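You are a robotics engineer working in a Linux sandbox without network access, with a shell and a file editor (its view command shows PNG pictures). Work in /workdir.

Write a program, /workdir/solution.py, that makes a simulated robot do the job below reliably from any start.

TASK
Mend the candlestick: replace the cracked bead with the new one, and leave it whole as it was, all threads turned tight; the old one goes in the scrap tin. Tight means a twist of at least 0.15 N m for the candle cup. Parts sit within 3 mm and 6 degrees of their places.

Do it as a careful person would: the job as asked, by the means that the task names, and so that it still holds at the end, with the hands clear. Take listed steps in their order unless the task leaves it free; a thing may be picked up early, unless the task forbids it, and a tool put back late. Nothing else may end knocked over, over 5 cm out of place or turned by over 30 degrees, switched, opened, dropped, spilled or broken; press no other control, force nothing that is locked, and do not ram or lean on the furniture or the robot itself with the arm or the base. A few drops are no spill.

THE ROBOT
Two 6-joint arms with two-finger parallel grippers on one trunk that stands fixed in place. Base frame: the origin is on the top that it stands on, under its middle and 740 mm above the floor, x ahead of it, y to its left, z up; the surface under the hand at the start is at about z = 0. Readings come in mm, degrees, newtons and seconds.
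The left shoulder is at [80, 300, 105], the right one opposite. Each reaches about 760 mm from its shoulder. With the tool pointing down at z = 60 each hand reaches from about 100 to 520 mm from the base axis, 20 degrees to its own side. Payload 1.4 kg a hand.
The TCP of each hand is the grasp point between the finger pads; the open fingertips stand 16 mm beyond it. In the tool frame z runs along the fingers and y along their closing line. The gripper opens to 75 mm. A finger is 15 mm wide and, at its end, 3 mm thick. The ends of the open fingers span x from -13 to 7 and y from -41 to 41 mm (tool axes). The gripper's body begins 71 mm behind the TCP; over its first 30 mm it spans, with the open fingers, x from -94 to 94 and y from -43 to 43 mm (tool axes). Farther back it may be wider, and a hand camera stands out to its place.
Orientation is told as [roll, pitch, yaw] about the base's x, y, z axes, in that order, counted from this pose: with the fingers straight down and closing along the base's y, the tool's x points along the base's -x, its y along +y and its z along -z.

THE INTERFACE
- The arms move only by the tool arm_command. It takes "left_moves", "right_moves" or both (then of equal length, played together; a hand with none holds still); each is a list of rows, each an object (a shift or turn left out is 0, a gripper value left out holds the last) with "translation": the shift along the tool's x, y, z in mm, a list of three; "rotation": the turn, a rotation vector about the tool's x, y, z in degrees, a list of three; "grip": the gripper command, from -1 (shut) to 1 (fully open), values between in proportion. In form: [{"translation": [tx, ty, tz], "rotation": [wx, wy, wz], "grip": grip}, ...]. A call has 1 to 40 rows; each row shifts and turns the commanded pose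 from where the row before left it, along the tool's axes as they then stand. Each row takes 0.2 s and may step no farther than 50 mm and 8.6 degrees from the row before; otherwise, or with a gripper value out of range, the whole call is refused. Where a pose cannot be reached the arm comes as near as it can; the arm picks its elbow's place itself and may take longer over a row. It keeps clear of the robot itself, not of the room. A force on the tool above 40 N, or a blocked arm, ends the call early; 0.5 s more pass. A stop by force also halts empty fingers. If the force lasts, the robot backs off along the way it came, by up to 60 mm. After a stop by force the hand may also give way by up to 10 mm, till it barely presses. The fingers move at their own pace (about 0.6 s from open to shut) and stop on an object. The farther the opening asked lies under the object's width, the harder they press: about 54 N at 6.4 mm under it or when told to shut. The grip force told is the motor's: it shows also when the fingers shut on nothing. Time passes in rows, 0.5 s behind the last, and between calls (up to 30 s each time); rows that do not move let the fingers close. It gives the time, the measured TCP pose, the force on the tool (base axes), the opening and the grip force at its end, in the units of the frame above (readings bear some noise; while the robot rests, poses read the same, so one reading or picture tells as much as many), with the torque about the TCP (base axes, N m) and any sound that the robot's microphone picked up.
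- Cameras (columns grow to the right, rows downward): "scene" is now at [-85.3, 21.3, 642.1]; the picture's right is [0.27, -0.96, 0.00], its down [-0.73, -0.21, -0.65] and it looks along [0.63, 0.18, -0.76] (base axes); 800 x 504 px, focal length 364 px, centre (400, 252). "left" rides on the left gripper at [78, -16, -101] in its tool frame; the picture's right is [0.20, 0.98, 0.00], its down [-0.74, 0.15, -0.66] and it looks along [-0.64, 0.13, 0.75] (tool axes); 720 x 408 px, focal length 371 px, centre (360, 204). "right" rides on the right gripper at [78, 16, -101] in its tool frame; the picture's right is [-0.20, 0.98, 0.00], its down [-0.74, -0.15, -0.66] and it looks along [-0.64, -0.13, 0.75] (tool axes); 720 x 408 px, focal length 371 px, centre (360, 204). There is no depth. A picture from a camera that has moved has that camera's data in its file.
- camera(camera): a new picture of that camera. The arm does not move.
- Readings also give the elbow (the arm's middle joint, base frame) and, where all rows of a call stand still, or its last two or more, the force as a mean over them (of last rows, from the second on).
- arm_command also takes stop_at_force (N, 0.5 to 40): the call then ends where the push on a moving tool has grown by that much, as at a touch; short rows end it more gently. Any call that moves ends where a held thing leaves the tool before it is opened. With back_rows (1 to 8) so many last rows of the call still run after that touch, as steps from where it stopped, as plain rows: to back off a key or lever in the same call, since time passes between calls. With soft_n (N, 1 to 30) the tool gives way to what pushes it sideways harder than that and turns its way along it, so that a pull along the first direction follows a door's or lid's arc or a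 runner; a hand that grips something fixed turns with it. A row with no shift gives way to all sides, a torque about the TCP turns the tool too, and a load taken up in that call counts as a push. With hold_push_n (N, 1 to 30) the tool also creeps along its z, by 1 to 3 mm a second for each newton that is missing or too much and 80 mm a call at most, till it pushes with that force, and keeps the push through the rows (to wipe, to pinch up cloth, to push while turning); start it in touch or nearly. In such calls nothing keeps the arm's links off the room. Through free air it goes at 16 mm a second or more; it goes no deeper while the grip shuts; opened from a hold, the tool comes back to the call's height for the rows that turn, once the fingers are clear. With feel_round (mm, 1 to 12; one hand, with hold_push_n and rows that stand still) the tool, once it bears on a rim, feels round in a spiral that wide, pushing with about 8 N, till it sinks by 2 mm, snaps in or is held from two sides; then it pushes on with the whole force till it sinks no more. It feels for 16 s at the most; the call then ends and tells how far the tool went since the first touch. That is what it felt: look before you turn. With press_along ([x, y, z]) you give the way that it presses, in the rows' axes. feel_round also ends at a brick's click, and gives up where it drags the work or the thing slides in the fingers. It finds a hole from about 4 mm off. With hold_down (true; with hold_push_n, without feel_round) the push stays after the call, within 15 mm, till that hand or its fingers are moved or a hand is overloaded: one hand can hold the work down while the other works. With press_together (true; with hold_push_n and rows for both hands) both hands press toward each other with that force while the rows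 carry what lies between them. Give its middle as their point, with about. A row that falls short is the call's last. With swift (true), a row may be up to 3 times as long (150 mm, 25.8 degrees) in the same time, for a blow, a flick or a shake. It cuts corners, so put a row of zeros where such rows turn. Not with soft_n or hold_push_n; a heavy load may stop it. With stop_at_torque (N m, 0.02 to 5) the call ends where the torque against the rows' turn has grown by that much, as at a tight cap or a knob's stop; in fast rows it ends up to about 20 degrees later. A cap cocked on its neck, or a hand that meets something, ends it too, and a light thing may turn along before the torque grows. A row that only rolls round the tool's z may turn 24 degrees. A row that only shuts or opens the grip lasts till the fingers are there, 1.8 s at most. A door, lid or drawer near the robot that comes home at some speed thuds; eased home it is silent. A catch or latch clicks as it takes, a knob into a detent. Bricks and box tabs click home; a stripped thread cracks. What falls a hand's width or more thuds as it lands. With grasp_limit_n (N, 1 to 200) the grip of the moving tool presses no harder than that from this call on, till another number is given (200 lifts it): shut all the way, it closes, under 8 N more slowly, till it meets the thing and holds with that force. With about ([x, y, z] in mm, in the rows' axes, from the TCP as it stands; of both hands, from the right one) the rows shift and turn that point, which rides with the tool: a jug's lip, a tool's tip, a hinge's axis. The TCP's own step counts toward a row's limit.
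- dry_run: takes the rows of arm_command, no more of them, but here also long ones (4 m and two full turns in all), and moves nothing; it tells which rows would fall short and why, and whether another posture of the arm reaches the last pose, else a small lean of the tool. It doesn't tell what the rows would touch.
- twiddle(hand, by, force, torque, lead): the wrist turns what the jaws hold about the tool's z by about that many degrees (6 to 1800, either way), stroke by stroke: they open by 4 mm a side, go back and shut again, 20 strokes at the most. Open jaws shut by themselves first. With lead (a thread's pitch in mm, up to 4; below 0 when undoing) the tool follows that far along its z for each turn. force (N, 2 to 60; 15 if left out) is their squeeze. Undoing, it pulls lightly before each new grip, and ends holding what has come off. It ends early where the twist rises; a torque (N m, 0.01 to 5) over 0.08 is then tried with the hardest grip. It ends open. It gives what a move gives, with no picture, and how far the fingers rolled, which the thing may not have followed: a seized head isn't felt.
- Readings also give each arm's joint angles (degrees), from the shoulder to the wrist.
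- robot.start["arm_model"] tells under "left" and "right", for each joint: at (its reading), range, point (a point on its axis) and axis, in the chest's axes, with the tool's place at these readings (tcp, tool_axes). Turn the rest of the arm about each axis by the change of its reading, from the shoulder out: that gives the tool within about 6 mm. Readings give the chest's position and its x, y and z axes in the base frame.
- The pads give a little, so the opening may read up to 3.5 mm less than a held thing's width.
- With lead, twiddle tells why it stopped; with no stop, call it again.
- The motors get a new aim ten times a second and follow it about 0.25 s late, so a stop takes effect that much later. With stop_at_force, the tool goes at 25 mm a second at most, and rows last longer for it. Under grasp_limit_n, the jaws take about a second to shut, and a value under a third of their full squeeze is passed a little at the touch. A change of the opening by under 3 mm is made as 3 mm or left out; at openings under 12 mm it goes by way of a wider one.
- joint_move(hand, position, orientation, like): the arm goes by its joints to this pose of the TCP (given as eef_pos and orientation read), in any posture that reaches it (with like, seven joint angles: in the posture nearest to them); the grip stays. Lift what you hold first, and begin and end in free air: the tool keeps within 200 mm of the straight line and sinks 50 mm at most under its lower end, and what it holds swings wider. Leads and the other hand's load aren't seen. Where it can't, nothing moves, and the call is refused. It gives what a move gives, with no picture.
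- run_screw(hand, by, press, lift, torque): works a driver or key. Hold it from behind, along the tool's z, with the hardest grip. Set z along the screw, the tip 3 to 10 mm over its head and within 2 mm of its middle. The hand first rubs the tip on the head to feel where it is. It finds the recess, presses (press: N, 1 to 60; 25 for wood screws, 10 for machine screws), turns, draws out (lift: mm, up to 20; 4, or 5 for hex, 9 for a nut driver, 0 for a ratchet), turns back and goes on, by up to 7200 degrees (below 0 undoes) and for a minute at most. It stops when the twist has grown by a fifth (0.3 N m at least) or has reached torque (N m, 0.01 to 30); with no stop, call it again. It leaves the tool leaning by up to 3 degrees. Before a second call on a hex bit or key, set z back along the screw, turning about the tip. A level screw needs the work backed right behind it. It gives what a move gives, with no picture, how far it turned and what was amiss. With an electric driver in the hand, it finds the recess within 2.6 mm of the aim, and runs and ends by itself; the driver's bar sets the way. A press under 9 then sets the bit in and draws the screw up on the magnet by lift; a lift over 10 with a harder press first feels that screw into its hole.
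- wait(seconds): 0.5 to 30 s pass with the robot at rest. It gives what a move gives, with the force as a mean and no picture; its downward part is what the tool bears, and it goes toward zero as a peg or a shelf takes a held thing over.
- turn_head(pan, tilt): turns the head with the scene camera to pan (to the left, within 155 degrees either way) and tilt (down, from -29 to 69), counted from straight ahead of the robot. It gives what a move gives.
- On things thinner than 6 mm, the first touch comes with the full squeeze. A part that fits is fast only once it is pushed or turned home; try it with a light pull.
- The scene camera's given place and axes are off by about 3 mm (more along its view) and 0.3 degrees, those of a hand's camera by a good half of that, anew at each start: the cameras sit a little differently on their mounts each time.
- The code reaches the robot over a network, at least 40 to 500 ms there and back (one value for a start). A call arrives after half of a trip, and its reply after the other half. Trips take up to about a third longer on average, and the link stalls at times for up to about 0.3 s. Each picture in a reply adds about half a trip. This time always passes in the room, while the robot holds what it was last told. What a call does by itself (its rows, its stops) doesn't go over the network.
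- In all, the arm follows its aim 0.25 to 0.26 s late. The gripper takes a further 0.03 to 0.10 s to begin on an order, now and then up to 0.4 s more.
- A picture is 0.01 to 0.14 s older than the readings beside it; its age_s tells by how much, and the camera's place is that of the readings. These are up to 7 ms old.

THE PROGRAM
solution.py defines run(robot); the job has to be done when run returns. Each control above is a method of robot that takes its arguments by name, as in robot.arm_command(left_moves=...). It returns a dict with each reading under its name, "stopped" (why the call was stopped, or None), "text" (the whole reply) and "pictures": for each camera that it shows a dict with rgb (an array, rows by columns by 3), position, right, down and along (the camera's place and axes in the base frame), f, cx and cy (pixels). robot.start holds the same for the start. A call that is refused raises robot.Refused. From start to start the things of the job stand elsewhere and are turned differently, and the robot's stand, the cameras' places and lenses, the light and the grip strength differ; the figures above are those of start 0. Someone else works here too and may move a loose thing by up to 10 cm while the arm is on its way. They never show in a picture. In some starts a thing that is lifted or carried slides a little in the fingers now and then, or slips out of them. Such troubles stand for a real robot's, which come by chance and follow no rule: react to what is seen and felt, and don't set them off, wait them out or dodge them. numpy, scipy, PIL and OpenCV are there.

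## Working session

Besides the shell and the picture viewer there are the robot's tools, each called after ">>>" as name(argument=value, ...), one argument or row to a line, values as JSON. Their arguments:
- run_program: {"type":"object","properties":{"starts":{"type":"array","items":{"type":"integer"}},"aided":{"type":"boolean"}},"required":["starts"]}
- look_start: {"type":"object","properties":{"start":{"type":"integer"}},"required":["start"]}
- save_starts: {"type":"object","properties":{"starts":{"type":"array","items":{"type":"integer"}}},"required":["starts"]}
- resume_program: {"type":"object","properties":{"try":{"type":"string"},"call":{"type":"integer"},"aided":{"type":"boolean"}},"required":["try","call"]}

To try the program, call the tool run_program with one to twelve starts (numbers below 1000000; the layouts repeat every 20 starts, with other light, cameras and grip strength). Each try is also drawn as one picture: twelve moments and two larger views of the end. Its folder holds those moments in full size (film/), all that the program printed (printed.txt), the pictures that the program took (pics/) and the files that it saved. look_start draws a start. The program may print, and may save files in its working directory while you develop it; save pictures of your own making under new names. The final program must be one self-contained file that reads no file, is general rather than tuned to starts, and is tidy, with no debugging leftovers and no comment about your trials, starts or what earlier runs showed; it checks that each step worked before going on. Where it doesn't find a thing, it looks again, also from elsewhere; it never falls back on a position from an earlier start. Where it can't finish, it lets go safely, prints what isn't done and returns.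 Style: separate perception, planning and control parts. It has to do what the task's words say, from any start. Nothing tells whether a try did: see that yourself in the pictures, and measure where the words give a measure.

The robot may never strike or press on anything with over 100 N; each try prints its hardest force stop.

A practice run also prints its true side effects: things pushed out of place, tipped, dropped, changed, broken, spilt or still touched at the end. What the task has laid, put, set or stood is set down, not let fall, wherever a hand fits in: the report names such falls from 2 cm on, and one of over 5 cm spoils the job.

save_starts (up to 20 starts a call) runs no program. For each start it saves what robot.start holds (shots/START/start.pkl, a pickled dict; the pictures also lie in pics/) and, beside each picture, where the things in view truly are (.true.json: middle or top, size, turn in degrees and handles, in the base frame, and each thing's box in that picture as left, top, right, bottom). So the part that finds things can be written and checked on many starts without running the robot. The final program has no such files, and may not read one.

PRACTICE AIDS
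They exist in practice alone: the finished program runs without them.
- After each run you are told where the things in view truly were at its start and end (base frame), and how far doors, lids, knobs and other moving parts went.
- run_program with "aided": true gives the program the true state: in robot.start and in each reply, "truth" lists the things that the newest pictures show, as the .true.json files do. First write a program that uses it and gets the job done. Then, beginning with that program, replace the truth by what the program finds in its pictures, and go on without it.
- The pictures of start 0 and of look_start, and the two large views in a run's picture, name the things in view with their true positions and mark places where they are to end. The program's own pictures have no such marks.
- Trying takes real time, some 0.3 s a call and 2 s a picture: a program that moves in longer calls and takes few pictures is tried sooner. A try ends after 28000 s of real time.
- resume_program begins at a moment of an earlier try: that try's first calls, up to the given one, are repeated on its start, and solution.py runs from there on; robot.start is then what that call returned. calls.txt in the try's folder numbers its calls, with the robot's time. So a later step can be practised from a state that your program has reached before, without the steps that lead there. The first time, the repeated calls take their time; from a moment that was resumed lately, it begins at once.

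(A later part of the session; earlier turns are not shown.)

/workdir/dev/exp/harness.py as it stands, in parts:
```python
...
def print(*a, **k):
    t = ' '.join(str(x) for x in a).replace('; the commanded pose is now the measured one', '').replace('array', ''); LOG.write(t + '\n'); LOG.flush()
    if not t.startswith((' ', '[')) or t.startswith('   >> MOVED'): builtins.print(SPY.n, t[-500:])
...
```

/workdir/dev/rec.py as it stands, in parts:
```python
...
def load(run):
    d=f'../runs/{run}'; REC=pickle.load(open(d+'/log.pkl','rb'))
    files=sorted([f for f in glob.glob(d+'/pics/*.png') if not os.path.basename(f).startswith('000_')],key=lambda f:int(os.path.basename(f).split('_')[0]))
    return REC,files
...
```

```bash
cd /workdir/dev; cat src/50_planning.py src/15_parts.py
```

```text
# ======================================================================================
# Planning: what stands where, and poses and routes that keep clear of it.
# ======================================================================================

GRASP_DEPTH = 9.0                                 # from the TCP toward the fingertips to a part's axis
FINGER_SPHERES = np.array([                       # tool x, distance from the pad, tool z, radius
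    (-1, 1, 11, 5), (-10, 2, 2, 6), (1, 2, -1, 6), (-21, 4, -14, 9), (-3, 4, -16, 9), (-33, 8, -34, 12),
    (-16, 9, -33, 12), (0, 9, -33, 12), (-4, 17, -53, 15), (-30, 15, -54, 14), (-56, 10, -56, 11),
    (-80, 6, -59, 10)], float)
HAND_SPHERES = np.array([(x, y, -83, 14) for x in (-82, -44, -5) for y in (-34, -11, 11, 34)]
                        + [(-44, 0, -112, 36), (-44, 0, -160, 42), (20, 0, -104, 20), (50, 0, -106, 20)], float)
CAMERA_SPHERES = np.array([(86, -28, -110, 19), (86, -8, -110, 19)], float)
ROBOT_POSTS = [(0, 0, 50, 650), (60, 300, 60, 110), (60, -300, 60, 110), (60, 235, 45, 6), (60, -235, 45, 6)]


@dataclass
class Layout:
    """What the robot knows of the table. Places and poses are those of the middles of undersides."""

    leaflet: np.ndarray
    tabletop: Tabletop
    threaded: list
    loose: dict
    stick: np.ndarray = None
    tin: Box = None
    pad: Box = None
    wall: float = 520.0                           # its y, to the left of the table
    cup_turns: float = 0.0                        # by which the cup has been unscrewed

    @property
    def cup_rise(self):
        return np.clip(self.cup_turns, 0, THREAD_TURNS) * THREAD_PITCH

    @property
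    def profile(self):
        return stack_profile(self.threaded, self.cup_rise)

    @property
    def boxes(self):
        return [box for box in (self.tin, self.pad) if box]

    @property
    def poses(self):
        """Those of all the parts that are known, on the rod or loose."""
        return {part: make_pose(self.seat(n)) for n, part in enumerate(self.threaded)} | self.loose

    def seat(self, count):
        """The place of the part that has so many others under it on the rod."""
        return self.stick + (stack_height(MENDED[:count]) + self.cup_rise * (MENDED[count] is CUP)) * UP

    def is_on_table(self, place):
        return (place[0] > -90 and place[1] < self.wall + 15
                and all(apart(place, (x, y)) > radius - 15 for x, y, radius, top in ROBOT_POSTS if top > 50))

    def floor_at(self, place):
        """The height of what a thing at this place lies on."""
        return max(box.floor * (box.outside(place) < 0) for box in self.boxes)

    def cup_grip(self, heading):
        """The pose in which the jaws hold the cup by its lip."""
        return make_pose(self.stick + (stack_height(MENDED) - 3.5 + self.cup_rise) * UP, leaning(heading, 45))

    def posts(self, without=()):
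        """The obstacles as upright cylinders: rows of x, y, radius and top."""
        posts = list(ROBOT_POSTS)
        if self.stick is not None:
            tiers = [(47, 7), (36, 14), (25, 20)]
            if "stack" not in without:
                tiers += [(14, stack_height([])), (ROD_RADIUS, ROD_TOP)]
                tiers += [(part.radius, stack_height(self.threaded[:n + 1])) for n, part in enumerate(self.threaded)]
            posts += [(*self.stick[:2], *tier) for tier in tiers]
        for part, pose in self.loose.items():
            if part not in without:
                upright, (x, y, z) = abs(pose[2, 2]) > 0.9, part.middle(pose)
                posts.append((x, y, part.radius, z + part.height / 2) if upright
                             else (x, y, np.hypot(part.radius, part.height / 2), z + part.radius))
        return np.array(posts, float)

    def gaps(self, points, without=()):
        """How far each point is from the nearest obstacle."""
        posts = self.posts(without)
        aside = np.linalg.norm(points[:, None, :2] - posts[:, :2], axis=2) - posts[:, 2]
        gaps = np.hypot(np.maximum(aside, 0), np.maximum(points[:, None, 2] - posts[:, 3], 0)).min(axis=1)
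        return np.min([gaps, *(box.gaps(points) for box in self.boxes if box not in without)], axis=0)

    def sight_gap(self, eye, target, without):
        """How near the line of sight passes by an obstacle, short of the target."""
        return self.gaps(np.linspace(eye, target, 20)[:-4], without).min()


def arm_spheres(arm, pose, opening):
    """The hand with what it holds, the forearm and the upper arm, each as rows of x, y, z and radius."""
    pieces = [HAND_SPHERES, CAMERA_SPHERES * (1, arm.model.sign, 1, 1)]
    pieces += [(FINGER_SPHERES + (0, opening / 2, 0, 0)) * (1, side, 1, 1) for side in (-1, 1)]
    if arm.held:
        radius, height = arm.held.radius - 6, arm.held.height
        rims = [ahead(angle) * radius + z * UP for angle in range(0, 360, 45) for z in (6, height / 2, height - 6)]
        pieces.append(np.c_[apply(arm.hold, rims), np.full(len(rims), 6)])
    hand = np.vstack(pieces)
    hand[:, :3] = apply(pose, hand[:, :3])
    _, axes, (_, shoulder, elbow, hinge, wrist, _) = arm.model.chain(arm.model.motors_for(pose))
    over = unit(np.cross(hinge - elbow, axes[2]))
    motor = np.linspace(wrist, hinge, 4)[:2] + 64 * arm.model.sign * axes[4]
    forearm = np.vstack([np.linspace(elbow, hinge, 6) + np.outer([0, 18, 14, 10, 8, 0], over), motor])
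    return (hand, np.c_[forearm, [58, 44, 44, 44, 50, 44, 44, 40]],
            np.c_[np.linspace(shoulder, elbow, 12), np.full(12, 37)])


def sphere_gaps(spheres, others):
    """How far each of the spheres is from the nearest of the others."""
    return (cdist(spheres[:, :3], others[:, :3]) - others[:, 3]).min(axis=1) - spheres[:, 3]


def planned_hold(part, lean, tilt=0.0, turn=0.0):
    """The pose of a part in the tool's frame, when it is taken with this lean.

    It lies at this tilt, its top toward the hand's heading, or with a turn of 90 degrees toward one of the jaws.
    """
    pose, axes = part.posed(part.depth(tilt) * UP, tilt, turn), leaning(0, lean)
    point = part.middle(pose) if turn else apply(pose, part.grip_height * UP)
    return inverse(make_pose(at_height(point, max(point[2], 9)) - GRASP_DEPTH * axes[:, 2], axes)) @ pose


def as_gripped(part, pose, heading):
    """The tilt and the turn, as for planned_hold, into which jaws with this heading swivel a loose part."""
    across = pose[:3, 2] @ ahead(heading + 90)
    if abs(across) > 0.9:
        return tilt_of(pose), 90 * np.sign(across)
    return heading_of((pose[2, 2], pose[:3, 2] @ ahead(heading))), 0


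def by_ends(hold):
    return abs(hold[1, 2]) > 0.7


def upright_lean(hold):
    """The lean of the fingers at which a part that is held in this way, not by its ends, is upright."""
    return -heading_of((-hold[2, 2], hold[0, 2]))


def jaw_span(part, hold):
    return part.height if by_ends(hold) else 2 * part.radius


def jaw_opening(part, hold):
    return min(jaw_span(part, hold) + 22, 75)


def carrying(hold, place, heading):
    """The tool pose that puts a part, held in this way, upright at this place."""
    return make_pose(place, rot(2, heading)) @ inverse(hold)


def foot_press(stick, heading, out=24, height=19):
    """The pose in which the shut fingers, one above the other, bear on the dome of the foot."""
    axes = leaning(heading, 50) @ rot(2, 90)
    return make_pose(stick - out * ahead(heading) + height * UP - 16 * axes[:, 2], axes)


def backed_off(pose, back, up):
    return shifted(pose, up * UP - back * ahead(heading_of(pose[:3, 2])))


def off_rod(pose):
    """Where the hand waits before a grasp at the rod."""
    return backed_off(pose, 55, 12)


def off_table(pose):
    """Where the hand waits before a grasp on the table."""
    return pose @ make_pose(-60 * UP)


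def lifted(pose):
    """Where the hand is after it has taken a part from the table, and before it sets one down."""
    return shifted(pose, 45 * UP)


def way_between(first, last):
    return [first, *blend(first, last, 22, 90)]


def ways_at_table(pose):
    return [*way_between(pose, off_table(pose)), lifted(pose)]


class Planner:
    """Chooses poses and routes for one arm."""

    OTHER_ARM_MARGIN, WORKING_ARM_MARGIN = 25.0, 45.0

    def __init__(self, arm, layout):
        self.arm, self.other, self.layout = arm, arm.other, layout
        self.model = arm.model
        self.trail = []                           # the stops of the last routes, which lead out of tight corners
        self.misses = []                          # the poses of grips on the table that came to nothing

    def bearing(self, place):
        return heading_of(place - self.model.base)

    def gaps(self, poses, opening, without=(), other_poses=()):
        """For each pose, the least gap (mm) between the arm and anything else.

        With "table" left out, the fingertips and what they hold may touch it, and brush what stands on it.
        """
        arms = [arm_spheres(self.arm, pose, opening) for pose in poses]
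        spheres = np.vstack([piece for hand, forearm, _ in arms for piece in (hand, forearm)])
        local = apply(inverse(self.layout.leaflet), spheres[:, :3])
        outside = np.c_[np.abs(local[:, :2]) - LEAFLET_HALF_SIZE, -local[:, 2]]
        others = np.vstack([piece for pose in [self.other.pose, *other_poses]
                            for piece in arm_spheres(self.other, pose, self.other.opening)])
        margin = self.WORKING_ARM_MARGIN if other_poses else self.OTHER_ARM_MARGIN
        low, tips = "table" in without, ("table" in without) & (spheres[:, 3] <= 6)
        gaps = np.min([self.layout.gaps(spheres[:, :3], without) - spheres[:, 3] + 4 * low + 5 * tips,
                       np.where(tips, np.inf, spheres[:, 2] - spheres[:, 3] + 5 * low),
                       np.linalg.norm(np.maximum(outside, 0), axis=1) - spheres[:, 3] + 9 * tips,
                       self.layout.wall - spheres[:, 1] - spheres[:, 3],
                       sphere_gaps(spheres, others) - margin], axis=0)
        to_itself = [sphere_gaps(hand, upper_arm).min() for hand, _, upper_arm in arms]
        return np.minimum(gaps.reshape(len(poses), -1).min(axis=1), to_itself)

    def room(self, poses, opening, without=(), other_poses=()):
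        """The least gap at any of these poses; -inf where one of them is out of reach."""
        if min(self.model.slack(pose) for pose in poses) < 2 or any(map(self.arm.has_failed_at, poses)):
            return -np.inf
        return self.gaps(poses, opening, without, other_poses).min()

    def best_heading(self, place, poses_for, opening, without=(), offsets=range(-75, 76, 15), usual=0, drawback=None):
        """The heading, near the arm's own bearing, for which the given poses have the most room."""
        merits = {}
        for offset in offsets:
            heading = self.bearing(place) + offset
            room = self.room(poses_for(heading), opening, without)
            if room > 8:
                merits[heading] = min(room, 25) - 0.1 * abs(offset - usual) - (drawback(heading) if drawback else 0)
        return max(merits, key=merits.get, default=None)

    def route(self, goal, opening):
        """Legs, each a list of poses, on the shortest clear way from where the hand is to the goal."""
        ends = [self.arm.goal_pose, goal]
        end_gaps = self.gaps(ends, opening)

        def clear(poses, margin):
            away = cdist([pose[:3, 3] for pose in poses], [end[:3, 3] for end in ends])
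            need = np.minimum((end_gaps - 1.5 + 0.15 * away).min(axis=1), margin)
            return np.all(self.gaps(poses, opening) >= need)

        for count, margin in ((0, 15), (30, 15), (120, 15), (100, 7)):
            stops = ends + [pose for pose in self._stops(ends, count)
                            if self.model.slack(pose) > 3 and clear([pose], margin)]
            angles = np.array([self.model.motors_for(pose) for pose in stops])
            costs, legs = cdist(angles, angles) + 15, {}
            for _ in range(300):
                before = dijkstra(costs, indices=0, return_predecessors=True)[1]
                if before[1] < 0:
                    break
                path = [1]
                while path[0] != 0:
                    path.insert(0, before[path[0]])
                for a, b in itertools.pairwise(path):
                    if (a, b) not in legs:
                        legs[a, b] = self.swing(stops[a], stops[b])
                        if not clear(legs[a, b], margin):
                            costs[a, b] = costs[b, a] = np.inf
                            break
                else:
                    self.trail = self.trail[-8:] + [stops[n] for n in path[:-1]]
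                    return [legs[pair] for pair in itertools.pairwise(path)]
        return None

    def _stops(self, ends, count):
        """Poses by which a route may go: back from and above its ends, earlier ones, and scattered ones."""
        if count == 0:
            return []
        stops = [backed_off(end, back, up) @ make_pose(np.zeros(3), rot(1, -up / 10)) for end in ends
                 for back in (0, 45, 100) for up in (0, 45, 100, 170) if back or up]
        stops += self.trail
        chance, bearings = np.random.default_rng(count), [self.bearing(end[:3, 3]) for end in ends]
        for _ in range(count):
            bearing = chance.uniform(min(bearings) - 30, max(bearings) + 30)
            place = at_height(self.model.base + chance.uniform(200, 400) * ahead(bearing), chance.uniform(90, 330))
            stops.append(make_pose(place, leaning(bearing + chance.uniform(-40, 40), chance.uniform(25, 65))))
        for end in ends * (count // 2 - 15):
            stops.append(self.model.true_pose(self.model.motors_for(end) + chance.normal(0, chance.uniform(5, 25), 6)))
        return stops

    def swing(self, first, last):
        """Poses on the way that the joints take evenly, eased at both ends."""
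        a, b = self.model.motors_for(first), self.model.motors_for(last)
        count = len(blend(first, last, 20, 4.5)) + 1
        shares = (1 - np.cos(np.pi * np.arange(1, count + 1) / count)) / 2
        return [self.model.true_pose(a + (b - a) * share) for share in shares]

    def look_pose(self, target, distance, headings, dips, without, other_poses=()):
        """The first pose with room in which the camera sees the target between the open fingers."""
        eye = self.model.mount[:3, 3]
        sighted = eye + distance * unit(Calibration.OPEN_FINGERTIPS.mean(axis=0) - eye)
        for heading, dip in itertools.product(headings, dips):
            axes = leaning(heading, 57 - dip)
            pose = make_pose(target - axes @ sighted, axes)
            if (self.layout.sight_gap(apply(pose, eye), target, without) > 15
                    and self.room([pose], 75, other_poses=other_poses) > 16):
                return pose
        return None

    def look_poses(self, target, distance, dips, without):
        """Poses for two looks at the target, one from each side; the nearer comes first."""
        offsets = np.array([28, 42, 56, 70, 85, 18])
        poses = [self.look_pose(target, distance, self.bearing(target) + side * offsets, dips, without)
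                 for side in (-1, 1)]
        if all(pose is None for pose in poses):
            poses = [self.look_pose(target, distance, [self.bearing(target)], dips, without)]
        return sorted((pose for pose in poses if pose is not None),
                      key=lambda pose: np.linalg.norm(pose[:3, 3] - self.arm.pose[:3, 3]))

    def watch_poses(self, working):
        """Poses in which the camera sees the rod's tip from the side, while the other hand has this pose there."""
        target = self.layout.stick + 150 * UP
        headings = self.bearing(target) + np.arange(-60, 61, 10)
        along = {heading: ahead(heading) @ ahead(heading_of(working[:3, 2])) for heading in headings}
        headings = sorted((h for h in headings if -0.88 < along[h] < 0.35), key=lambda h: abs(along[h] + 0.3))
        poses = (self.look_pose(target, distance, [heading], (12, 24, 2), ["stack"], [working])
                 for heading in headings for distance in (240, 200, 280))
        return (pose for pose in poses if pose is not None)

    def stroke(self):
        """The first and last heading of the widest turn of the cup that the hand has room for."""
        headings = self.bearing(self.layout.stick) + np.arange(-50, 51, 10)
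        labels, count = ndimage.label([self.room([self.layout.cup_grip(h)], 55, ["stack"]) > 10 for h in headings])
        widest = headings[labels == np.bincount(labels)[1:].argmax() + 1] if count else []
        return (widest[0], widest[-1]) if len(widest) > 2 else None

    def overview_poses(self):
        """Poses from which the camera sees much of the table, from above."""
        poses = [self.high_pose(bearing, 280, 22) for bearing in (5, 40, -30, -60)]
        return [pose for pose in poses if self.room([pose], 75) > 15]

    def calibration_poses(self, chance):
        """Varied poses, from the arm's own side to the middle, that face the back of the table."""
        for y in np.linspace(330, 20, 10):
            while True:
                place = np.array([chance.uniform(220, 350), y * self.model.sign, chance.uniform(255, 320)])
                heading = heading_of(LEAFLET_ABOUT[:3, 3] - place) + chance.uniform(-25, 25)
                pose = make_pose(place, leaning(heading, chance.uniform(25, 48)) @ rot(2, chance.uniform(-25, 25)))
                if self.model.slack(pose) > 4:
                    yield pose
                    break

    def high_pose(self, bearing, reach=230, lean=42):
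        heading = bearing * self.model.sign
        return make_pose(at_height(self.model.base + reach * ahead(heading), 260), leaning(heading, lean))

    def table_grip(self, part):
        """The best way to take a loose part so that it can be put upright: its merit, heading and hold."""
        pose, grips = self.layout.loose[part], [(-np.inf, None, None)]
        place, bearing, upright = part.middle(pose), self.bearing(pose[:3, 3]), tilt_of(pose) <= 15
        first = bearing if upright else heading_of(pose[:3, 2])
        for heading in first + np.arange(0, 360, 15):
            tilt, turn = as_gripped(part, pose, heading)
            taken, offset = part.posed(place, tilt, heading + turn), abs((heading - bearing + 180) % 360 - 180)
            askew = np.degrees(np.arccos(min(taken[:3, 2] @ pose[:3, 2], 1)))
            if offset > 125 or askew > (70 if part.rests == BEAD_RESTS else 20):
                continue
            for lean in [part.lean, 20, 0, -20, 65] if upright else range(-42, 67, 6):
                hold = planned_hold(part, lean, tilt, turn)
                tool, needed = taken @ inverse(hold), upright_lean(hold)
                room = self.room(ways_at_table(tool), jaw_opening(part, hold), [part, "table"])
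                unfit = 1.5 * max(needed - 42, -32 - needed, 0) if not turn else 120 + abs(lean - 20) / 5
                unfit = abs(lean - part.lean) if upright else min(unfit, 100 + unfit / 6)
                unfit += 40 * (abs(needed) - 42 > part.tipping and not turn)
                if room > 2:
                    merit = min(room, 25, 6 * room - 50) - offset / 10 - unfit - askew
                    grips.append((merit - self._awkwardness(part, place, tool), heading, hold))
        return max(grips, key=lambda grip: grip[0])

    def _awkwardness(self, part, place, tool):
        """Of a grip: close to the arm's own base, hidden from its camera, or like one that has missed."""
        motors, eye = self.model.motors_for(tool), apply(off_table(tool), self.model.mount[:3, 3])
        return (80 * (apart(place, self.model.base) < 170) + 12 * (self.layout.sight_gap(eye, place, [part]) < 8)
                + 30 * sum(np.abs(motors - self.model.motors_for(miss)).max() < 20 for miss in self.misses))

    def parking_pose(self, part, hold, used):
        """A pose for the held part, as nearly upright as can be, on a bare place if possible not among the used."""
        tilts = [tilt for tilt in sorted(range(-180, 181, 6), key=abs)
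                 if -52 < upright_lean(hold) - tilt < 58 and part.may_be_left_at(abs(tilt))]
        levels = [(self._free_spots(part, spacing, lanes, used), room)
                  for spacing, room, lanes in [(50, 15, 1), (28, 12, 1), (24, 9, 0.75)]]
        opening = jaw_opening(part, hold)
        for tilt, (spots, room) in itertools.product([87] if by_ends(hold) else tilts, levels):
            offsets = (0, 45, -45, 90, -90) if abs(tilt) < 14 else (180 * (tilt > 0), 90, -90, 135, -135, 45, -45)
            for offset, spot in itertools.product(offsets, spots):
                pose = part.posed(spot + part.depth(tilt) * UP, tilt, self.bearing(spot) + offset)
                tool = pose @ inverse(hold)
                if all(self.room(poses, opening, ["table"]) > room for poses in ([tool], ways_at_table(tool))):
                    return pose
        return None

    def _free_spots(self, part, spacing, lane_share, used):
        """Bare places that leave room for all that is to come: first those near the candlestick, off the trunk."""
        layout, base = self.layout, self.model.base
        spots = np.array([at_height(base + reach * ahead(bearing * self.model.sign), 0)
                          for reach in range(240, 500, 15) for bearing in range(-85, 95, 3)])
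        free = (layout.gaps(spots) > part.radius + spacing) & layout.tabletop.are_bare(spots, part.radius + spacing)
        for place, toward, width, length in self._lanes(part):
            way, offsets = unit(at_height(toward - place, 0)), spots - at_height(place, 0)
            aside = offsets - np.clip(offsets @ way, 0, length)[:, None] * way
            free &= np.linalg.norm(aside, axis=1) > lane_share * width + part.radius
        return sorted(spots[free], key=lambda spot: apart(spot, layout.stick) + 0.5 * apart(spot, base)
                      + 10 * max(-55 - self.model.sign * self.bearing(spot), 0)
                      + 300 * sum(apart(spot, place) < 70 for place in used))

    def _lanes(self, part):
        """The ways to the things that are wanted before this part: place, shoulder, half width and length."""
        layout, bases = self.layout, (self.model.base, self.other.model.base)
        lanes = [(layout.stick, base, 100, 220) for base in bases]
        lanes += [(layout.tin.place, min(bases, key=lambda base: base[1]), 110, 160)]
        return lanes + [(pose[:3, 3], self.model.base, other.radius + 42, 180) for other, pose in layout.loose.items()
                        if other not in MENDED or part not in MENDED or MENDED.index(other) < MENDED.index(part)]
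# ======================================================================================
# The candlestick: each piece is a turned shape, given as (radius, height) from below.
# ======================================================================================


@dataclass(frozen=True, eq=False)
class Part:
    name: str
    flank: np.ndarray
    grip_height: float
    lean: float = 45.0            # of the fingers; a low part needs more, for the hand to clear the rod
    bore: float = 3.7             # radius of the opening in its top
    slide: float = 0.0            # the last bit of its way down the rod, which the hand does not carry it
    rests: tuple = (0, 90)        # the tilts at which it may lie on the table
    tipping: float = 126.0        # the greatest tilt from which it does not fall on its head
    colour: str = "silver"

    @property
    def height(self):
        return self.flank[-1, 1]

    @property
    def radius(self):
        return self.flank[:, 0].max()

    @property
    def profile(self):
        return np.vstack([(3.7, 0), self.flank, (self.bore, self.height)])

    def middle(self, pose):
        return apply(pose, self.height / 2 * UP)

    def depth(self, tilt):
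        """How far it reaches below its middle at this tilt."""
        sine, cosine = np.abs(np.sin(np.radians(tilt))), np.cos(np.radians(tilt))
        return np.max((self.flank - (0, self.height / 2)) @ (sine, -cosine))

    def may_be_left_at(self, tilt):
        """Whether it comes to rest gently from this tilt; it may tip over on to its side."""
        return np.abs(np.subtract(self.rests, tilt)).min() < 14 or 84 <= tilt <= self.tipping

    def posed(self, middle, tilt=0.0, heading=0.0):
        """Its pose with its middle here, and its top tilted toward the heading."""
        return make_pose(middle, rot(2, heading) @ rot(1, tilt)) @ make_pose(-self.height / 2 * UP)


def bead_flank(radius, height, flat):
    angles = np.linspace(-1, 1, 9) * np.arccos(flat / radius)
    return np.c_[radius * np.cos(angles), height / 2 * (1 + np.sin(angles) / np.sin(angles[-1]))]


FOOT = np.array([(47, 0), (47, 4.5), (44, 7.5), (35, 13), (24, 18), (14, 22.5), (12, 25), (12, 33),
                 (13.5, 33.5), (13.5, 36)])
ROD_RADIUS, ROD_TOP = 3.0, 170.0
COLLAR_FLANK = np.array([(14, 0), (14, 12)])

BEAD_RESTS = (0, 40, 65, 90)
OLD_BEAD = Part("cracked bead", bead_flank(17.7, 28, 6), 16, lean=57, rests=BEAD_RESTS, colour="green")
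NEW_BEAD = Part("new bead", OLD_BEAD.flank, 16, lean=49, slide=11, rests=BEAD_RESTS, colour="green")
LOWER_COLLAR = Part("lower collar", COLLAR_FLANK, 12)
BALUSTER = Part("baluster", np.array([(11.5, 0), (11.5, 3), (8, 6), (9.2, 12), (13, 22), (14.9, 29), (14.5, 34),
                                      (12.5, 38), (10, 40)]), 32, rests=(0, 84, 180))
UPPER_COLLAR = Part("upper collar", COLLAR_FLANK, 12)
RED_BEAD = Part("red bead", bead_flank(13, 20, 4.5), 13.5, rests=BEAD_RESTS, colour="red")
DRIP_PAN = Part("drip pan", np.array([(11, 0), (12, 3), (27, 7.5), (27, 13.5)]), 13, rests=(0, 25, 75, 165, 180),
                tipping=92)
CUP = Part("candle cup", np.array([(11, 0), (11.5, 3), (14.8, 7.5), (14.8, 32), (17, 35), (17, 37.5)]), 34,
           bore=11.5, slide=4, rests=(0, 84, 180))
ROD = Part("rod", np.array([(ROD_RADIUS, 0), (ROD_RADIUS, ROD_TOP)]), ROD_TOP)
ABOVE_BEAD = [LOWER_COLLAR, BALUSTER, UPPER_COLLAR, RED_BEAD, DRIP_PAN]
AS_FOUND, MENDED = [OLD_BEAD, *ABOVE_BEAD, CUP], [NEW_BEAD, *ABOVE_BEAD, CUP]
THREAD_TURNS, THREAD_PITCH = 4, 1.0


def stack_height(parts):
    """Height above the table of the top of these parts, threaded on the foot in this order."""
    return FOOT[-1, 1] + sum(part.height for part in parts)


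def upper_end(profile, height=128.0):
    first = np.argmax(profile[:, 1] > height)
    radius = np.interp(height, profile[first - 1:first + 1, 1], profile[first - 1:first + 1, 0])
    return np.vstack([(radius, height), profile[first:]])


def stack_profile(parts, cup_rise=0.0):
    pieces = [FOOT] + [part.flank + (0, stack_height(parts[:n]) + cup_rise * (part is CUP))
                       for n, part in enumerate(parts)]
    top = pieces[-1][-1, 1]
    rod = [(ROD_RADIUS, top), (ROD_RADIUS, ROD_TOP - 1.5), (ROD_RADIUS - 1.5, ROD_TOP), (0, ROD_TOP)]
    return np.vstack(pieces + [[(CUP.bore, top)] if CUP in parts else rod])


@dataclass(frozen=True, eq=False)
class Box:
    """The tin or the pad: its outer size, the height of its floor, and where it stands."""

    size: tuple
    floor: float
    place: np.ndarray = (0, 0, 0)
    heading: float = 0.0

    @property
    def rim(self):
        """The ends of its four upper edges."""
        corners = np.array([(1, 1, 2), (-1, 1, 2), (-1, -1, 2), (1, -1, 2)]) * self.size / 2
        corners = self.place + corners @ rot(2, -self.heading)
        return np.stack([corners, np.roll(corners, 1, axis=0)], axis=1)

    def outside(self, points):
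        """The level distance of each point from its sides; below 0 within them."""
        beyond = np.abs((points - self.place) @ rot(2, self.heading))[..., :2] - np.divide(self.size[:2], 2)
        return np.linalg.norm(np.maximum(beyond, 0), axis=-1) + np.minimum(beyond.max(axis=-1), 0)

    def gaps(self, points):
        outside, (to_floor, to_top) = self.outside(points), np.maximum(points[:, 2] - [[self.floor], [self.size[2]]], 0)
        return np.minimum(np.hypot(np.maximum(outside, 0), to_floor),
                          np.hypot(np.maximum(np.abs(outside + 2) - 2, 0), to_top))


TIN, PAD = Box((110, 90, 28), 4), Box((90, 90, 8), 8)
```

```bash
cd /workdir/dev; cat t66.py; ls -la /tmp/feat*.pkl; cat exp/harness.py | head -120
```

```text
from replay import *
# features of logged fits of lying parts
rows=[]
runs=sorted(glob.glob('../runs/04[5-7]*')+glob.glob('../runs/05[2-9]*'))[int(sys.argv[1])::2]
for d in runs:
    run=os.path.basename(d)
    if not os.path.exists(d+'/log.pkl'): continue
    REC,files=load(run)
    off=np.median([apply(f['pose'],[0,0,85])-f['truth']['centre'] for f in REC['fits'] if f['who'] in('locate_stick','confirm_stick') and f['truth']] or [[0,0,0]],axis=0)
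    seen=set(); cache={}
    for f in REC['fits']:
        if not f['who'].startswith('lying') or f['tilt'] not in PARTS: continue
        part=PARTS[f['tilt']]; pose=f['pose']; mid=part.middle(pose); ns=tuple(v[0] for v in f['views'])
        key=(part.name,ns,tuple((mid/10).round()),round(tilt_of(pose)/30))
        if key in seen or abs(mid[2]-part.depth(tilt_of(pose))-3)>19 or (run[:3]>'046' and f['score']<.08): continue
        seen.add(key)
        if ns not in cache: cache={ns:[edges_of(files,v) for v in f['views']]}
        edges=cache[ns]; ts=[t for v in f['views'] for t in v[5] if 'centre' in t and t['name'] not in('stick tin','scrap tin','black bead pad','candlestick leaflet','candlestick foot')]
        t=min(ts,key=lambda t:np.linalg.norm(mid-off-t['centre']),default=None); err=t and np.linalg.norm(mid-off-t['centre'])
        lab='none' if not t or err>25 else 'other' if t['name']!=TRUE.get(part.name,part.name) else 'true' if err<11 and (part.colour!='silver' or min(abs(tilt_of(pose)-t['tilt']),abs(180-tilt_of(pose)-t['tilt']) if 'collar' in part.name else 99)<16) else 'poor'
        fits=[fit_outline(part.profile, pose, [one], (3, 3, 0), one.view.pose[:3, :3], 0.5) for one in edges]
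        bodies = [silhouettes(one.view, {part: pose}) & ~one.hidden for one in edges]
        share = np.mean([np.sum(colour_mask(one.view, part.colour)[body]) / (body.sum() + 1) for one, body in zip(edges, bodies)])
        rows.append(dict(run=run,ns=ns,part=part.name,lab=lab,tilt=tilt_of(pose),mid=mid,sup=[s for _,s in fits],clo=[closure(part,p,o) for (p,_),o in zip(fits,edges)],bore=[bore_darkness(part,p,o.view) for (p,_),o in zip(fits,edges)],share=share,hover=mid[2]-part.depth(tilt_of(pose))))
pickle.dump(rows,open(f'/tmp/feat{sys.argv[1]}.pkl','wb')); print(len(rows))
-rw-r--r-- 1 agent agent 212898 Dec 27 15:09 /tmp/feat0.pkl
-rw-r--r-- 1 agent agent 146051 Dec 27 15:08 /tmp/feat1.pkl


# ---- development harness
import pickle, time, sys, traceback, functools
np.set_printoptions(suppress=True, linewidth=220, precision=1)
REC = {'fits': [], 'states': {}, 'views': []}
RESUME = None
import builtins
LOG = open('log.txt', 'w')
def print(*a, **k):
    t = ' '.join(str(x) for x in a).replace('; the commanded pose is now the measured one', '').replace('array', ''); LOG.write(t + '\n'); LOG.flush()
    if not t.startswith((' ', '[')) or t.startswith('   >> MOVED'): builtins.print(SPY.n, t[-500:])
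#RESUME#
PARTS = {p.name: p for p in AS_FOUND + [NEW_BEAD]}
TRUE = {'lower collar': 'silver collar', 'upper collar': 'silver collar', 'baluster': 'silver baluster', 'red bead': 'jasper bead'}
class Spy:
    def __init__(s, robot): s.r = robot; s.start = robot.start; s.Refused = robot.Refused; s.n = 0; s.pics = 0; s.t = 0; s.seen = {}; s.tw = 0; s.tws = []; s.feel = None; s.tcps = [robot.start['left_eef_pos'], robot.start['right_eef_pos']]
    def __getattr__(s, name):
        def call(**kw):
            r = getattr(s.r, name)(**kw); s.n += 1; s.t = r.get('time', s.t)
            if r.get('stopped') or r.get('sound'): print('   !!', s.n, s.t, r.get('stopped'), r.get('sound'), 'twist', r['left_wrist_torque'][2], 'w', r['left_grip_width'], r['right_grip_width'], 'yaw', r['left_orientation'][2])
            if 'left the tool' in (r.get('stopped') or ''):
                h = [TRUE.get(a.held.name, a.held.name) for a in MENDER.arms if a.held]; print('SLIP', h, r['left_eef_pos'], [(t['centre'], t['tilt']) for t in r.get('truth') or [] if t['name'] in h])
            if 'out of reach' in r.get('text', ''): print('   !! REACH', s.n, [l for l in r['text'].split(chr(10)) if 'out of reach' in l], r['left_eef_pos'], r['right_eef_pos'])
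            for t in r.get('truth') or []:
                if t['name'] == 'candlestick foot':
                    old = s.seen.setdefault('f', t['centre'])
                    if apart(old, t['centre']) > 1.5 or t['tilt'] > 1: print('   >> foot', s.n, old, t['centre'], t['tilt']); s.seen['f'] = t['centre']
            s.truth = r.get('truth') or []
            if name == 'arm_command': s.tws.append(r['left_wrist_torque'][2])
            if len(kw.get('left_moves') or []) > 5 and r['left_grip_width'] < 45: s.tw = r['left_wrist_torque'][2]
            if getattr(s, 'feel', None) is not None and name == 'arm_command':
                ts = {t['name']: t for t in s.truth if 'centre' in t}; a = MENDER.left; c, ft = max([t for t in s.truth if a.held and t['name'] == TRUE.get(a.held.name, a.held.name)], key=lambda t: t['centre'][2], default=None), ts.get('candlestick foot')
                P = a.model.true_pose(a.model.solve(read_tool_pose(r, 'left')))
                print('   feel', (P - s.feel)[:3, 3], 'goal', (a.goal_pose - s.feel)[:2, 3], r['left_wrist_force'], c and ft and (np.subtract(c['centre'], ft['centre']) - (0, 0, 85 + a.held.height / 2), c['tilt'], ft['tilt']))
            if name == 'camera':
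                s.pics += 1
                for p in r['pictures'].values(): p['n'] = s.pics; p['truth'] = r.get('truth') or []
            tcps = [r.get(k + '_eef_pos') for k in ('left', 'right')] if 'left_eef_pos' in r else s.tcps
            held = [TRUE.get(a.held.name, a.held.name) for a in MENDER.arms if a.held] if 'MENDER' in globals() else []
            for t in s.truth:
                if 'centre' not in t or t['name'] in ('silver collar', 'stick tin'): continue
                old, was = s.seen.get(t['name'], (t['centre'], None))
                near = t['name'] in held or min(np.linalg.norm(np.subtract(p, t['centre'])) for p in tcps + s.tcps) < 70
                if np.linalg.norm(np.subtract(old, t['centre'])) > 8 and not near and not was and not (t['centre'][2] > 40 and 'foot' not in t['name']): print('   >> MOVED', t['name'], old, t['centre'], t.get('tilt'))
                s.seen[t['name']] = (t['centre'], near)
            s.tcps = tcps
            return r
        return call
_vi = View.__init__
def _view_init(s, picture, pose=None):
    _vi(s, picture, pose); s.n = picture.get('n'); s.truth = picture.get('truth', [])
    if pose is not None: REC['views'].append((s.n, s.pose, s.focal, s.centre, None, s.truth))
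View.__init__ = _view_init
def _log(who, profile, pose, edges, P, sc, reach, tilt):
    foot = profile[-1, 1] > 100
    mid = apply(P, [0, 0, (85 if foot else profile[-1, 1] / 2)])
    ts = [t for e in edges for t in e.view.truth if 'centre' in t and foot == ('foot' in t['name']) and t['name'] not in ('black bead pad', 'scrap tin')]
    t = min(ts, key=lambda t: np.linalg.norm(mid - t['centre'])) if ts else None
    d = inverse(pose) @ P
    if who != 'find_rod' or reach[0] < 6: print(f"   {who} #{[e.view.n for e in edges]} {sc:.2f} at {P[:3,3]} d {P[:3,3]-pose[:3,3]}", t and f"| {t['name']} err {mid - t['centre']} t{t.get('tilt')} y{t.get('yaw')}")
    REC['fits'].append(dict(who=who, profile=profile, guess=pose, pose=P, score=sc, truth=t, reach=reach, tilt=tilt,
        arms=[(a.pose, a.opening, a.held and a.held.name, a.hold) for a in MENDER.arms], threaded=[p.name for p in MENDER.layout.threaded],
        views=[(e.view.n, e.view.pose, e.view.focal, e.view.centre, np.packbits(e.hidden), e.view.truth) for e in edges]))
_fit, _sight, _lying, _changed = fit_outline, sight, find_lying, changed_places
def fit_outline(profile, pose, edges, reach, *a, **kw):
    tilt = 0; P, sc = _fit(profile, pose, edges, reach, *a, **kw); who = sys._getframe(1).f_code.co_name
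    if 'finest' not in kw and not a: _log(who, profile, pose, edges, P, sc, reach, tilt)
    return P, sc
def sight(profile, pose, edges, reach, **kw):
    tilt = 0; P, sc = _sight(profile, pose, edges, reach, **kw); _log(sys._getframe(1).f_code.co_name, profile, pose, [edges], P, sc, reach, tilt)
    return P, sc
def find_lying(part, middle, edges, floor):
    t0 = time.process_time(); P = _lying(part, middle, edges, floor); sc = likeness(part, P, edges, floor)
    _log(f'lying {part.name} tilt {tilt_of(P):.0f} h {heading_of(P[:3, 2]):.0f} ({time.process_time() - t0:.1f}s)', part.profile, part.posed(middle), edges, P, sc, (0,), part.name)
    return P
def changed_places(before, edges, pad):
    r = _changed(before, edges, pad); print('   changed', before.view.n, edges.view.n, [p[:2].round() for p in r[:14]]); return r
_box = fit_box
def fit_box(box, near, edges):
    b = _box(box, near, edges); t = [t for t in edges.view.truth if t['name'] == ('scrap tin' if box is TIN else 'black bead pad')]
    print('   box', b.size, b.place, b.heading, t and ((b.place - t[0]['centre'])[:2], (b.heading - t[0]['yaw'] + 45) % (180 if box is TIN else 90) - 45)); return b
def _plain(x):
    if isinstance(x, Part): return ('PART', x.name)
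    if isinstance(x, Box): return ('BOX', vars(x))
    if isinstance(x, list): return [_plain(v) for v in x]
    if isinstance(x, dict): return {_plain(k): _plain(v) for k, v in x.items()}
    return copy.deepcopy(x)
def _rich(x):
    if isinstance(x, tuple) and x[:1] == ('PART',): return PARTS[x[1]]
    if isinstance(x, tuple) and x[:1] == ('BOX',): return Box(**x[1])
    if isinstance(x, list): return [_rich(v) for v in x]
    if isinstance(x, dict): return {_rich(k): _rich(v) for k, v in x.items()}
    return x
def _holders(M):
    c = M.scout.calibration
    return dict(M=M, S=M.scout, lay=M.layout, T=M.layout.tabletop, L=M.left, R=M.right, KL=M.left.model, KR=M.right.model, scene=c.scene, C=c)
def _snapshot(M):
    ok = (np.ndarray, bool, int, float, type(None), Part, Box, np.floating, np.bool_)
    def good(v): return isinstance(v, ok) or (isinstance(v, list) and all(map(good, v))) or (isinstance(v, dict) and all(isinstance(k, (Part, str)) for k in v) and all(map(good, v.values())))
    return {n: {k: _plain(v) for k, v in vars(o).items() if good(v) and k not in ('rgb', 'points', 'reply')} for n, o in _holders(M).items()}
def _trace(cls, names):
    for n in names:
        def wrap(f, n=n):
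            @functools.wraps(f)
            def g(s, *a, **k):
                if n == 'next_step':
                    if s.calibrated: REC['states'][SPY.n] = _snapshot(s)
                    if s.scout.first_views: REC['first'] = [(vars(e.view), e.hidden, e.taken) for e in s.scout.first_views]
                    return f(s, *a, **k)
                n0 = SPY.n
                if n not in ('locate_at_tip', '_close_on', '_regrip_cup'): print(f"[{SPY.n} {SPY.t:.0f}s] {n}", *[getattr(x, 'name', None) or getattr(x, 'side', '') for x in a], *[x.held.name for x in a if getattr(x, 'held', None)], flush=True)
                if n == '_feel_for_hole': SPY.feel = a[1]
                try: r = f(s, *a, **k)
                finally: SPY.feel = None
                if n == '_feel_for_hole': print('   passes', SPY.n - n0 - 1, (a[0].pose - a[1])[:3, 3])
                if n == '_close_on': print('   width', a[0].opening - 2 * a[1].radius)
                if n == 'locate_at_tip':
                    ts = [t for t in SPY.truth if 'centre' in t]; foot = [t for t in ts if 'foot' in t['name']]; h = max([t for t in ts if t['name'] == TRUE.get(a[0].held.name, a[0].held.name)], key=lambda t: t['centre'][2], default=None)
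                    print('   offset', r[1][:3, 3] - r[0] - 170 * UP, foot and h and ('true', np.subtract(h['centre'], foot[0]['centre'])[:2], h['centre'][2] - a[0].held.height / 2 - 170, h['tilt']), 'hold', apply(inverse(a[0].pose) @ r[1], a[0].held.grip_height * UP))
```

```bash
cd /workdir/dev; cat > t67.py <<'E'
import pickle, numpy as np, collections
R=pickle.load(open('/tmp/feat0.pkl','rb'))+pickle.load(open('/tmp/feat1.pkl','rb'))
print(collections.Counter(r['lab'] for r in R))
def gate(r): return r['share']>=(0.1 if r['part'] not in('new bead','cracked bead','red bead') else .3) and abs(r['hover'])<16+ (8 if r['part']=='new bead' else 0)
R=[r for r in R if gate(r)]
print(collections.Counter(r['lab'] for r in R))
def one(r): return .8 if len(r['ns'])==1 else 1
rules={'clo':lambda r:np.mean(r['clo'])*one(r),
 'clo+.1b':lambda r:(np.mean(r['clo'])+.1*np.mean(r['bore']))*one(r),
 'clo+.2b':lambda r:(np.mean(r['clo'])+.2*np.mean(r['bore']))*one(r),
 'clo+.3b':lambda r:(np.mean(r['clo'])+.3*np.mean(r['bore']))*one(r),
 'sup':lambda r:np.mean(r['sup'])*one(r),
 'clo+sup':lambda r:(np.mean(r['clo'])+np.mean(r['sup']))/2*one(r),
 'clo+sup+.3b':lambda r:(np.mean(r['clo'])+np.mean(r['sup'])+.3*np.mean(r['bore']))/2*one(r),
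 'minclo+sup':lambda r:(np.min(r['clo'])+np.mean(r['sup']))/2*one(r),
}
T=[r for r in R if r['lab']=='true']; N=[r for r in R if r['lab']=='none']
for k,f in rules.items():
    t=np.sort([f(r) for r in T]); n=np.sort([f(r) for r in N])[::-1]
    print(k,'true low',t[:8].round(2),'p5',np.percentile(t,5).round(2),'none hi',n[:8].round(2))
print()
for r in sorted(T,key=rules['clo'])[:14]: print(r['run'],r['ns'],r['part'],round(r['tilt']),np.round(r['sup'],2),np.round(r['clo'],2),np.round(r['bore'],2),round(r['share'],2),round(r['hover']))
print()
for r in sorted(N,key=rules['clo'])[::-1][:14]: print(r['run'],r['ns'],r['part'],round(r['tilt']),np.round(r['sup'],2),np.round(r['clo'],2),np.round(r['bore'],2),round(r['share'],2),round(r['hover']),r['mid'].round())
E
python t67.py
```

```text
Counter({'none': 742, 'true': 382, 'other': 131, 'poor': 76})
Counter({'true': 382, 'none': 274, 'other': 108, 'poor': 68})
clo true low [0.1  0.14 0.16 0.16 0.17 0.17 0.17 0.18] p5 0.2 none hi [0.34 0.34 0.34 0.33 0.31 0.27 0.27 0.27]
clo+.1b true low [0.12 0.17 0.17 0.17 0.18 0.2  0.2  0.22] p5 0.26 none hi [0.4  0.34 0.34 0.34 0.34 0.33 0.3  0.3 ]
clo+.2b true low [0.13 0.17 0.17 0.17 0.18 0.2  0.21 0.24] p5 0.29 none hi [0.5  0.41 0.39 0.34 0.34 0.34 0.34 0.33]
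clo+.3b true low [0.15 0.17 0.17 0.17 0.18 0.2  0.21 0.24] p5 0.29 none hi [0.59 0.49 0.48 0.38 0.37 0.34 0.34 0.34]
sup true low [0.21 0.25 0.25 0.26 0.26 0.27 0.27 0.27] p5 0.33 none hi [0.44 0.43 0.43 0.41 0.38 0.38 0.38 0.38]
clo+sup true low [0.16 0.22 0.23 0.23 0.23 0.23 0.24 0.24] p5 0.27 none hi [0.37 0.36 0.36 0.36 0.35 0.34 0.33 0.32]
clo+sup+.3b true low [0.18 0.26 0.26 0.26 0.27 0.28 0.28 0.29] p5 0.32 none hi [0.51 0.43 0.43 0.39 0.36 0.36 0.36 0.35]
minclo+sup true low [0.15 0.21 0.21 0.22 0.22 0.23 0.23 0.23] p5 0.26 none hi [0.36 0.36 0.36 0.35 0.35 0.32 0.31 0.29]

046_start52 (55, 56) baluster 94 [0.21 0.22] [0.09 0.11] [0.3 0. ] 0.44 -8
052_start63 (145, 146) baluster 0 [0.35 0.35] [0.14 0.15] [0.64 0.97] 0.34 0
052_start63 (115, 116) baluster 0 [0.31 0.41] [0.08 0.24] [0.76 0.77] 0.32 -1
052_start63 (100, 101) baluster 0 [0.35 0.38] [0.15 0.18] [0.82 0.96] 0.34 -1
052_start65 (85, 86) baluster 0 [0.35 0.34] [0.16 0.18] [0. 0.] 0.45 7
052_start65 (267, 268) baluster 0 [0.35 0.33] [0.2  0.14] [0. 0.] 0.46 8
052_start65 (206, 207) baluster 0 [0.35 0.34] [0.18 0.17] [0. 0.] 0.46 8
045_start50 (82, 83) candle cup 180 [0.24 0.27] [0.17 0.18] [0.95 0.93] 0.22 1
052_start65 (145, 146) baluster 0 [0.36 0.35] [0.18 0.18] [0. 0.] 0.46 7
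052_start63 (85, 86) baluster 0 [0.31 0.42] [0.09 0.27] [0.82 0.71] 0.34 -2
046_start48 (179, 180) baluster 0 [0.39 0.39] [0.16 0.21] [0.96 0.93] 0.35 1
047_start48 (36, 37) candle cup 180 [0.35 0.25] [0.24 0.13] [0.93 0.95] 0.23 5
052_start62 (72, 73) baluster 0 [0.39 0.34] [0.25 0.13] [0.65 0.88] 0.42 -2
045_start50 (65, 66) candle cup 180 [0.26 0.26] [0.19 0.18] [0.96 0.96] 0.24 1

047_start53 (289,) upper collar 90 [0.48] [0.43] [0.] 0.76 0 [596. 271.  14.]
047_start53 (292,) upper collar 90 [0.48] [0.42] [0.] 0.76 0 [596. 271.  14.]
047_start53 (286,) upper collar 90 [0.48] [0.42] [0.] 0.78 0 [596. 271.  14.]
052_start65 (292,) candle cup 74 [0.46] [0.41] [0.] 0.15 0 [574. 252.  18.]
045_start47 (191, 192) baluster 180 [0.43 0.43] [0.34 0.27] [0.96 0.97] 0.22 3 [140.  81.  23.]
052_start65 (292,) baluster 69 [0.39] [0.34] [0.] 0.17 0 [574. 252.  18.]
045_start47 (183, 184) baluster 180 [0.38 0.38] [0.31 0.23] [0.51 0.93] 0.19 0 [ 370. -133.   20.]
045_start45 (43, 44) red bead 25 [0.2  0.63] [-0.    0.53] [0.7 0. ] 0.33 -14 [414. 222.  -3.]
047_start53 (286,) drip pan 155 [0.37] [0.29] [0.] 0.88 0 [583. 268.  18.]
045_start47 (249, 250) baluster 180 [0.36 0.4 ] [0.16 0.26] [0.91 0.9 ] 0.2 -1 [ 372. -131.   19.]
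047_start53 (243, 244) upper collar 80 [0.08 0.47] [0.05 0.36] [0.01 0.  ] 0.44 -10 [492. 326.   5.]
045_start46 (45, 46) drip pan 20 [0.49 0.38] [0.21 0.2 ] [0. 0.] 0.19 9 [421. 179.  19.]
052_start65 (292,) drip pan 160 [0.35] [0.26] [0.08] 0.32 0 [574. 243.  16.]
047_start53 (91, 92) upper collar 80 [0.08 0.49] [0.02 0.38] [0. 0.] 0.44 -12 [485. 323.   3.]
```

```bash
cd /workdir/dev; cat replay.py | head -60; cat t58.py; python - <<'E'
import pickle, numpy as np, collections
R=pickle.load(open('/tmp/feat0.pkl','rb'))+pickle.load(open('/tmp/feat1.pkl','rb'))
T=[r for r in R if r['lab']=='true']
g=collections.defaultdict(list)
for r in T: g[r['part'],'up' if r['tilt']<10 else 'inv' if r['tilt']>170 else 'ly'].append((np.mean(r['sup']),np.mean(r['clo'])))
for k,v in sorted(g.items()): v=np.array(v); print(k,len(v),'sup',np.percentile(v[:,0],[0,10,50]).round(2),'clo',np.percentile(v[:,1],[0,10,50]).round(2))
E
```

```text
"""Replays the close looks of logged searches with the present code."""
from rec import *
import re,lib,collections
PARTS = {p.name: p for p in AS_FOUND + [NEW_BEAD]}
TRUE = {'lower collar': 'silver collar', 'upper collar': 'silver collar', 'baluster': 'silver baluster', 'red bead': 'jasper bead'}
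def _rich(x):
    if isinstance(x, tuple) and x[:1] == ('PART',): return PARTS[x[1]]
    if isinstance(x, tuple) and x[:1] == ('BOX',): return Box(**x[1])
    if isinstance(x, list): return [_rich(v) for v in x]
    if isinstance(x, dict): return {_rich(k): _rich(v) for k, v in x.items()}
    return x
def collect():
  cases=[]
  for d in sorted(glob.glob('../runs/04[4-9]*')+glob.glob('../runs/05*')):
    run=os.path.basename(d)
    if not os.path.exists(d+'/log.pkl'): continue
    REC,files=load(run)
    off=np.median([apply(f['pose'],[0,0,85])-f['truth']['centre'] for f in REC['fits'] if f['who'] in('locate_stick','confirm_stick') and f['truth']] or [[0,0,0]],axis=0)
    first={}
    for f in REC['fits']:
        if f['who'].startswith('lying'): first.setdefault(f['views'][0][0],f)
    call=None; seen=set()
    for l in open(d+'/log.txt'):
        m=re.match(r'\[(\d+) \d+s\] (\w+) ?(.*)',l)
        if m: call=(int(m[1]),m[3].strip(),m[2]) if m[2] in('find_on_table','take_from_table') else None
        m=re.match(r'   lying .*#\[(\d+)',l)
        if m and call and int(m[1]) not in seen and int(m[1]) in first:
            n=int(m[1]); seen.add(n); f=first[n]; ks=[k for k in REC['states'] if k<=call[0]]
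            if not ks or call[1] not in PARTS: continue
            part=PARTS[call[1]]; place=part.middle(f['guess']); st=REC['states'][max(ks)]
            key=(call[2],part.name,tuple((place[:2]/8).round()),len(f['views']))
            if key in seen: continue
            seen.add(key); cases.append(dict(run=run,how=call[2],part=part.name,place=place,views=f['views'],files=[files[v[0]-1] for v in f['views']],lay=st['lay'],T=st['T'],off=off))
  pickle.dump(cases,open('/tmp/cases.pkl','wb')); print(len(cases),collections.Counter(c['how'] for c in cases))
def setup(c):
    S=Scout.__new__(Scout); S.leads=[]; S.layout=Layout(LEAFLET_ABOUT,Tabletop(),[],{}); vars(S.layout).update(_rich(c['lay'])); vars(S.layout.tabletop).update(c['T'])
    edges=[edges_of({v[0]-1:f},v) for v,f in zip(c['views'],c['files'])]; S._look_at=lambda *a,**k:edges
    return S,edges
def judge(c,part,pose,S):
    ts={(t['name'],tuple(t['centre'])):t for v in c['views'] for t in v[5] if 'centre' in t and t['name']==TRUE.get(part.name,part.name) and t['centre'][2]<38}.values()
    ts=[t for t in ts if not any(o is not part and o.flank is part.flank and apart(o.middle(p),t['centre']+c['off'])<12 for o,p in S.layout.loose.items())]
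    t=min(ts,key=lambda t:apart(c['place'],t['centre']+c['off']),default=None); d=t and apart(c['place'],t['centre']+c['off'])
    if pose is None: return ('MISS' if t and d<45 else 'none'),(d and round(d),t and t['tilt'])
    if not t: return 'FALSE',part.middle(pose).round()
    err=np.linalg.norm(part.middle(pose)-c['off']-t['centre']); dt=abs(tilt_of(pose)-t['tilt'])
    if 'collar' in part.name or 'bead' in part.name: dt=min(dt,abs(180-tilt_of(pose)-t['tilt']))
    return ('ok' if err<8 and dt<13 else 'POOR' if err<20 else 'FALSE'),(round(err,1),round(tilt_of(pose)),t['tilt'])
_lk=lib.likeness
def _noted(part,*a):
    r=_lk(part,*a); lib.NOTE[:]=[round(max([r]+lib.NOTE),2)] if part.name==CUR[0] else lib.NOTE; return r
lib.likeness=_noted; CUR=[None]
def one(k,c):
    lib.NOTE[:]=[]; CUR[0]=c['part']
    S,edges=setup(c); part=PARTS[c['part']]; t0=time.time()
    if c['how']=='find_on_table': S.layout.loose.pop(part,None); S._finds_near(part,at_height(c['place'],12))
    else:
        try: S.locate_part(part)
        except Trouble: pass
    res=judge(c,part,S.layout.loose.get(part),S)
    print(k,res[0],c['run'],c['how'][:4],part.name.replace(' ','_'),[v[0] for v in c['views']],res[1],*map(float,lib.NOTE),round(time.time()-t0),flush=True)
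from rec import *
# t58 RUN n n n : plain pictures side by side
REC,files=load(sys.argv[1]); ims=[]
for n in map(int,sys.argv[2:]):
    im=np.array(Image.open(files[n-1]).convert('RGB')); o=np.zeros((504,800,3),np.uint8); o[:im.shape[0],:im.shape[1]]=im; cv2.putText(o,str(n),(3,14),0,.5,(255,255,0)); ims.append(o)
cv2.imwrite('/tmp/o.png',np.vstack([np.hstack((ims+[ims[0]*0])[i:i+2]) for i in range(0,len(ims),2)])[...,::-1])
('baluster', 'inv') 42 sup [0.4  0.41 0.43] clo [0.28 0.32 0.35]
('baluster', 'ly') 10 sup [0.21 0.35 0.41] clo [0.1  0.25 0.32]
('baluster', 'up') 51 sup [0.34 0.36 0.44] clo [0.14 0.17 0.28]
('candle cup', 'inv') 14 sup [0.25 0.26 0.29] clo [0.18 0.19 0.21]
('candle cup', 'ly') 23 sup [0.32 0.38 0.4 ] clo [0.22 0.27 0.32]
('candle cup', 'up') 26 sup [0.37 0.45 0.49] clo [0.29 0.32 0.36]
('cracked bead', 'up') 3 sup [0.44 0.46 0.52] clo [0.34 0.36 0.43]
('drip pan', 'inv') 1 sup [0.33 0.33 0.33] clo [0.24 0.24 0.24]
('drip pan', 'up') 27 sup [0.55 0.62 0.65] clo [0.47 0.54 0.57]
('lower collar', 'ly') 1 sup [0.42 0.42 0.42] clo [0.34 0.34 0.34]
('lower collar', 'up') 35 sup [0.49 0.5  0.52] clo [0.45 0.46 0.48]
('new bead', 'ly') 11 sup [0.39 0.42 0.59] clo [0.3  0.34 0.49]
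('new bead', 'up') 50 sup [0.48 0.53 0.56] clo [0.35 0.42 0.5 ]
('red bead', 'ly') 4 sup [0.47 0.51 0.59] clo [0.31 0.36 0.51]
('red bead', 'up') 33 sup [0.45 0.53 0.6 ] clo [0.34 0.44 0.51]
('upper collar', 'up') 51 sup [0.42 0.49 0.52] clo [0.31 0.4  0.46]
```

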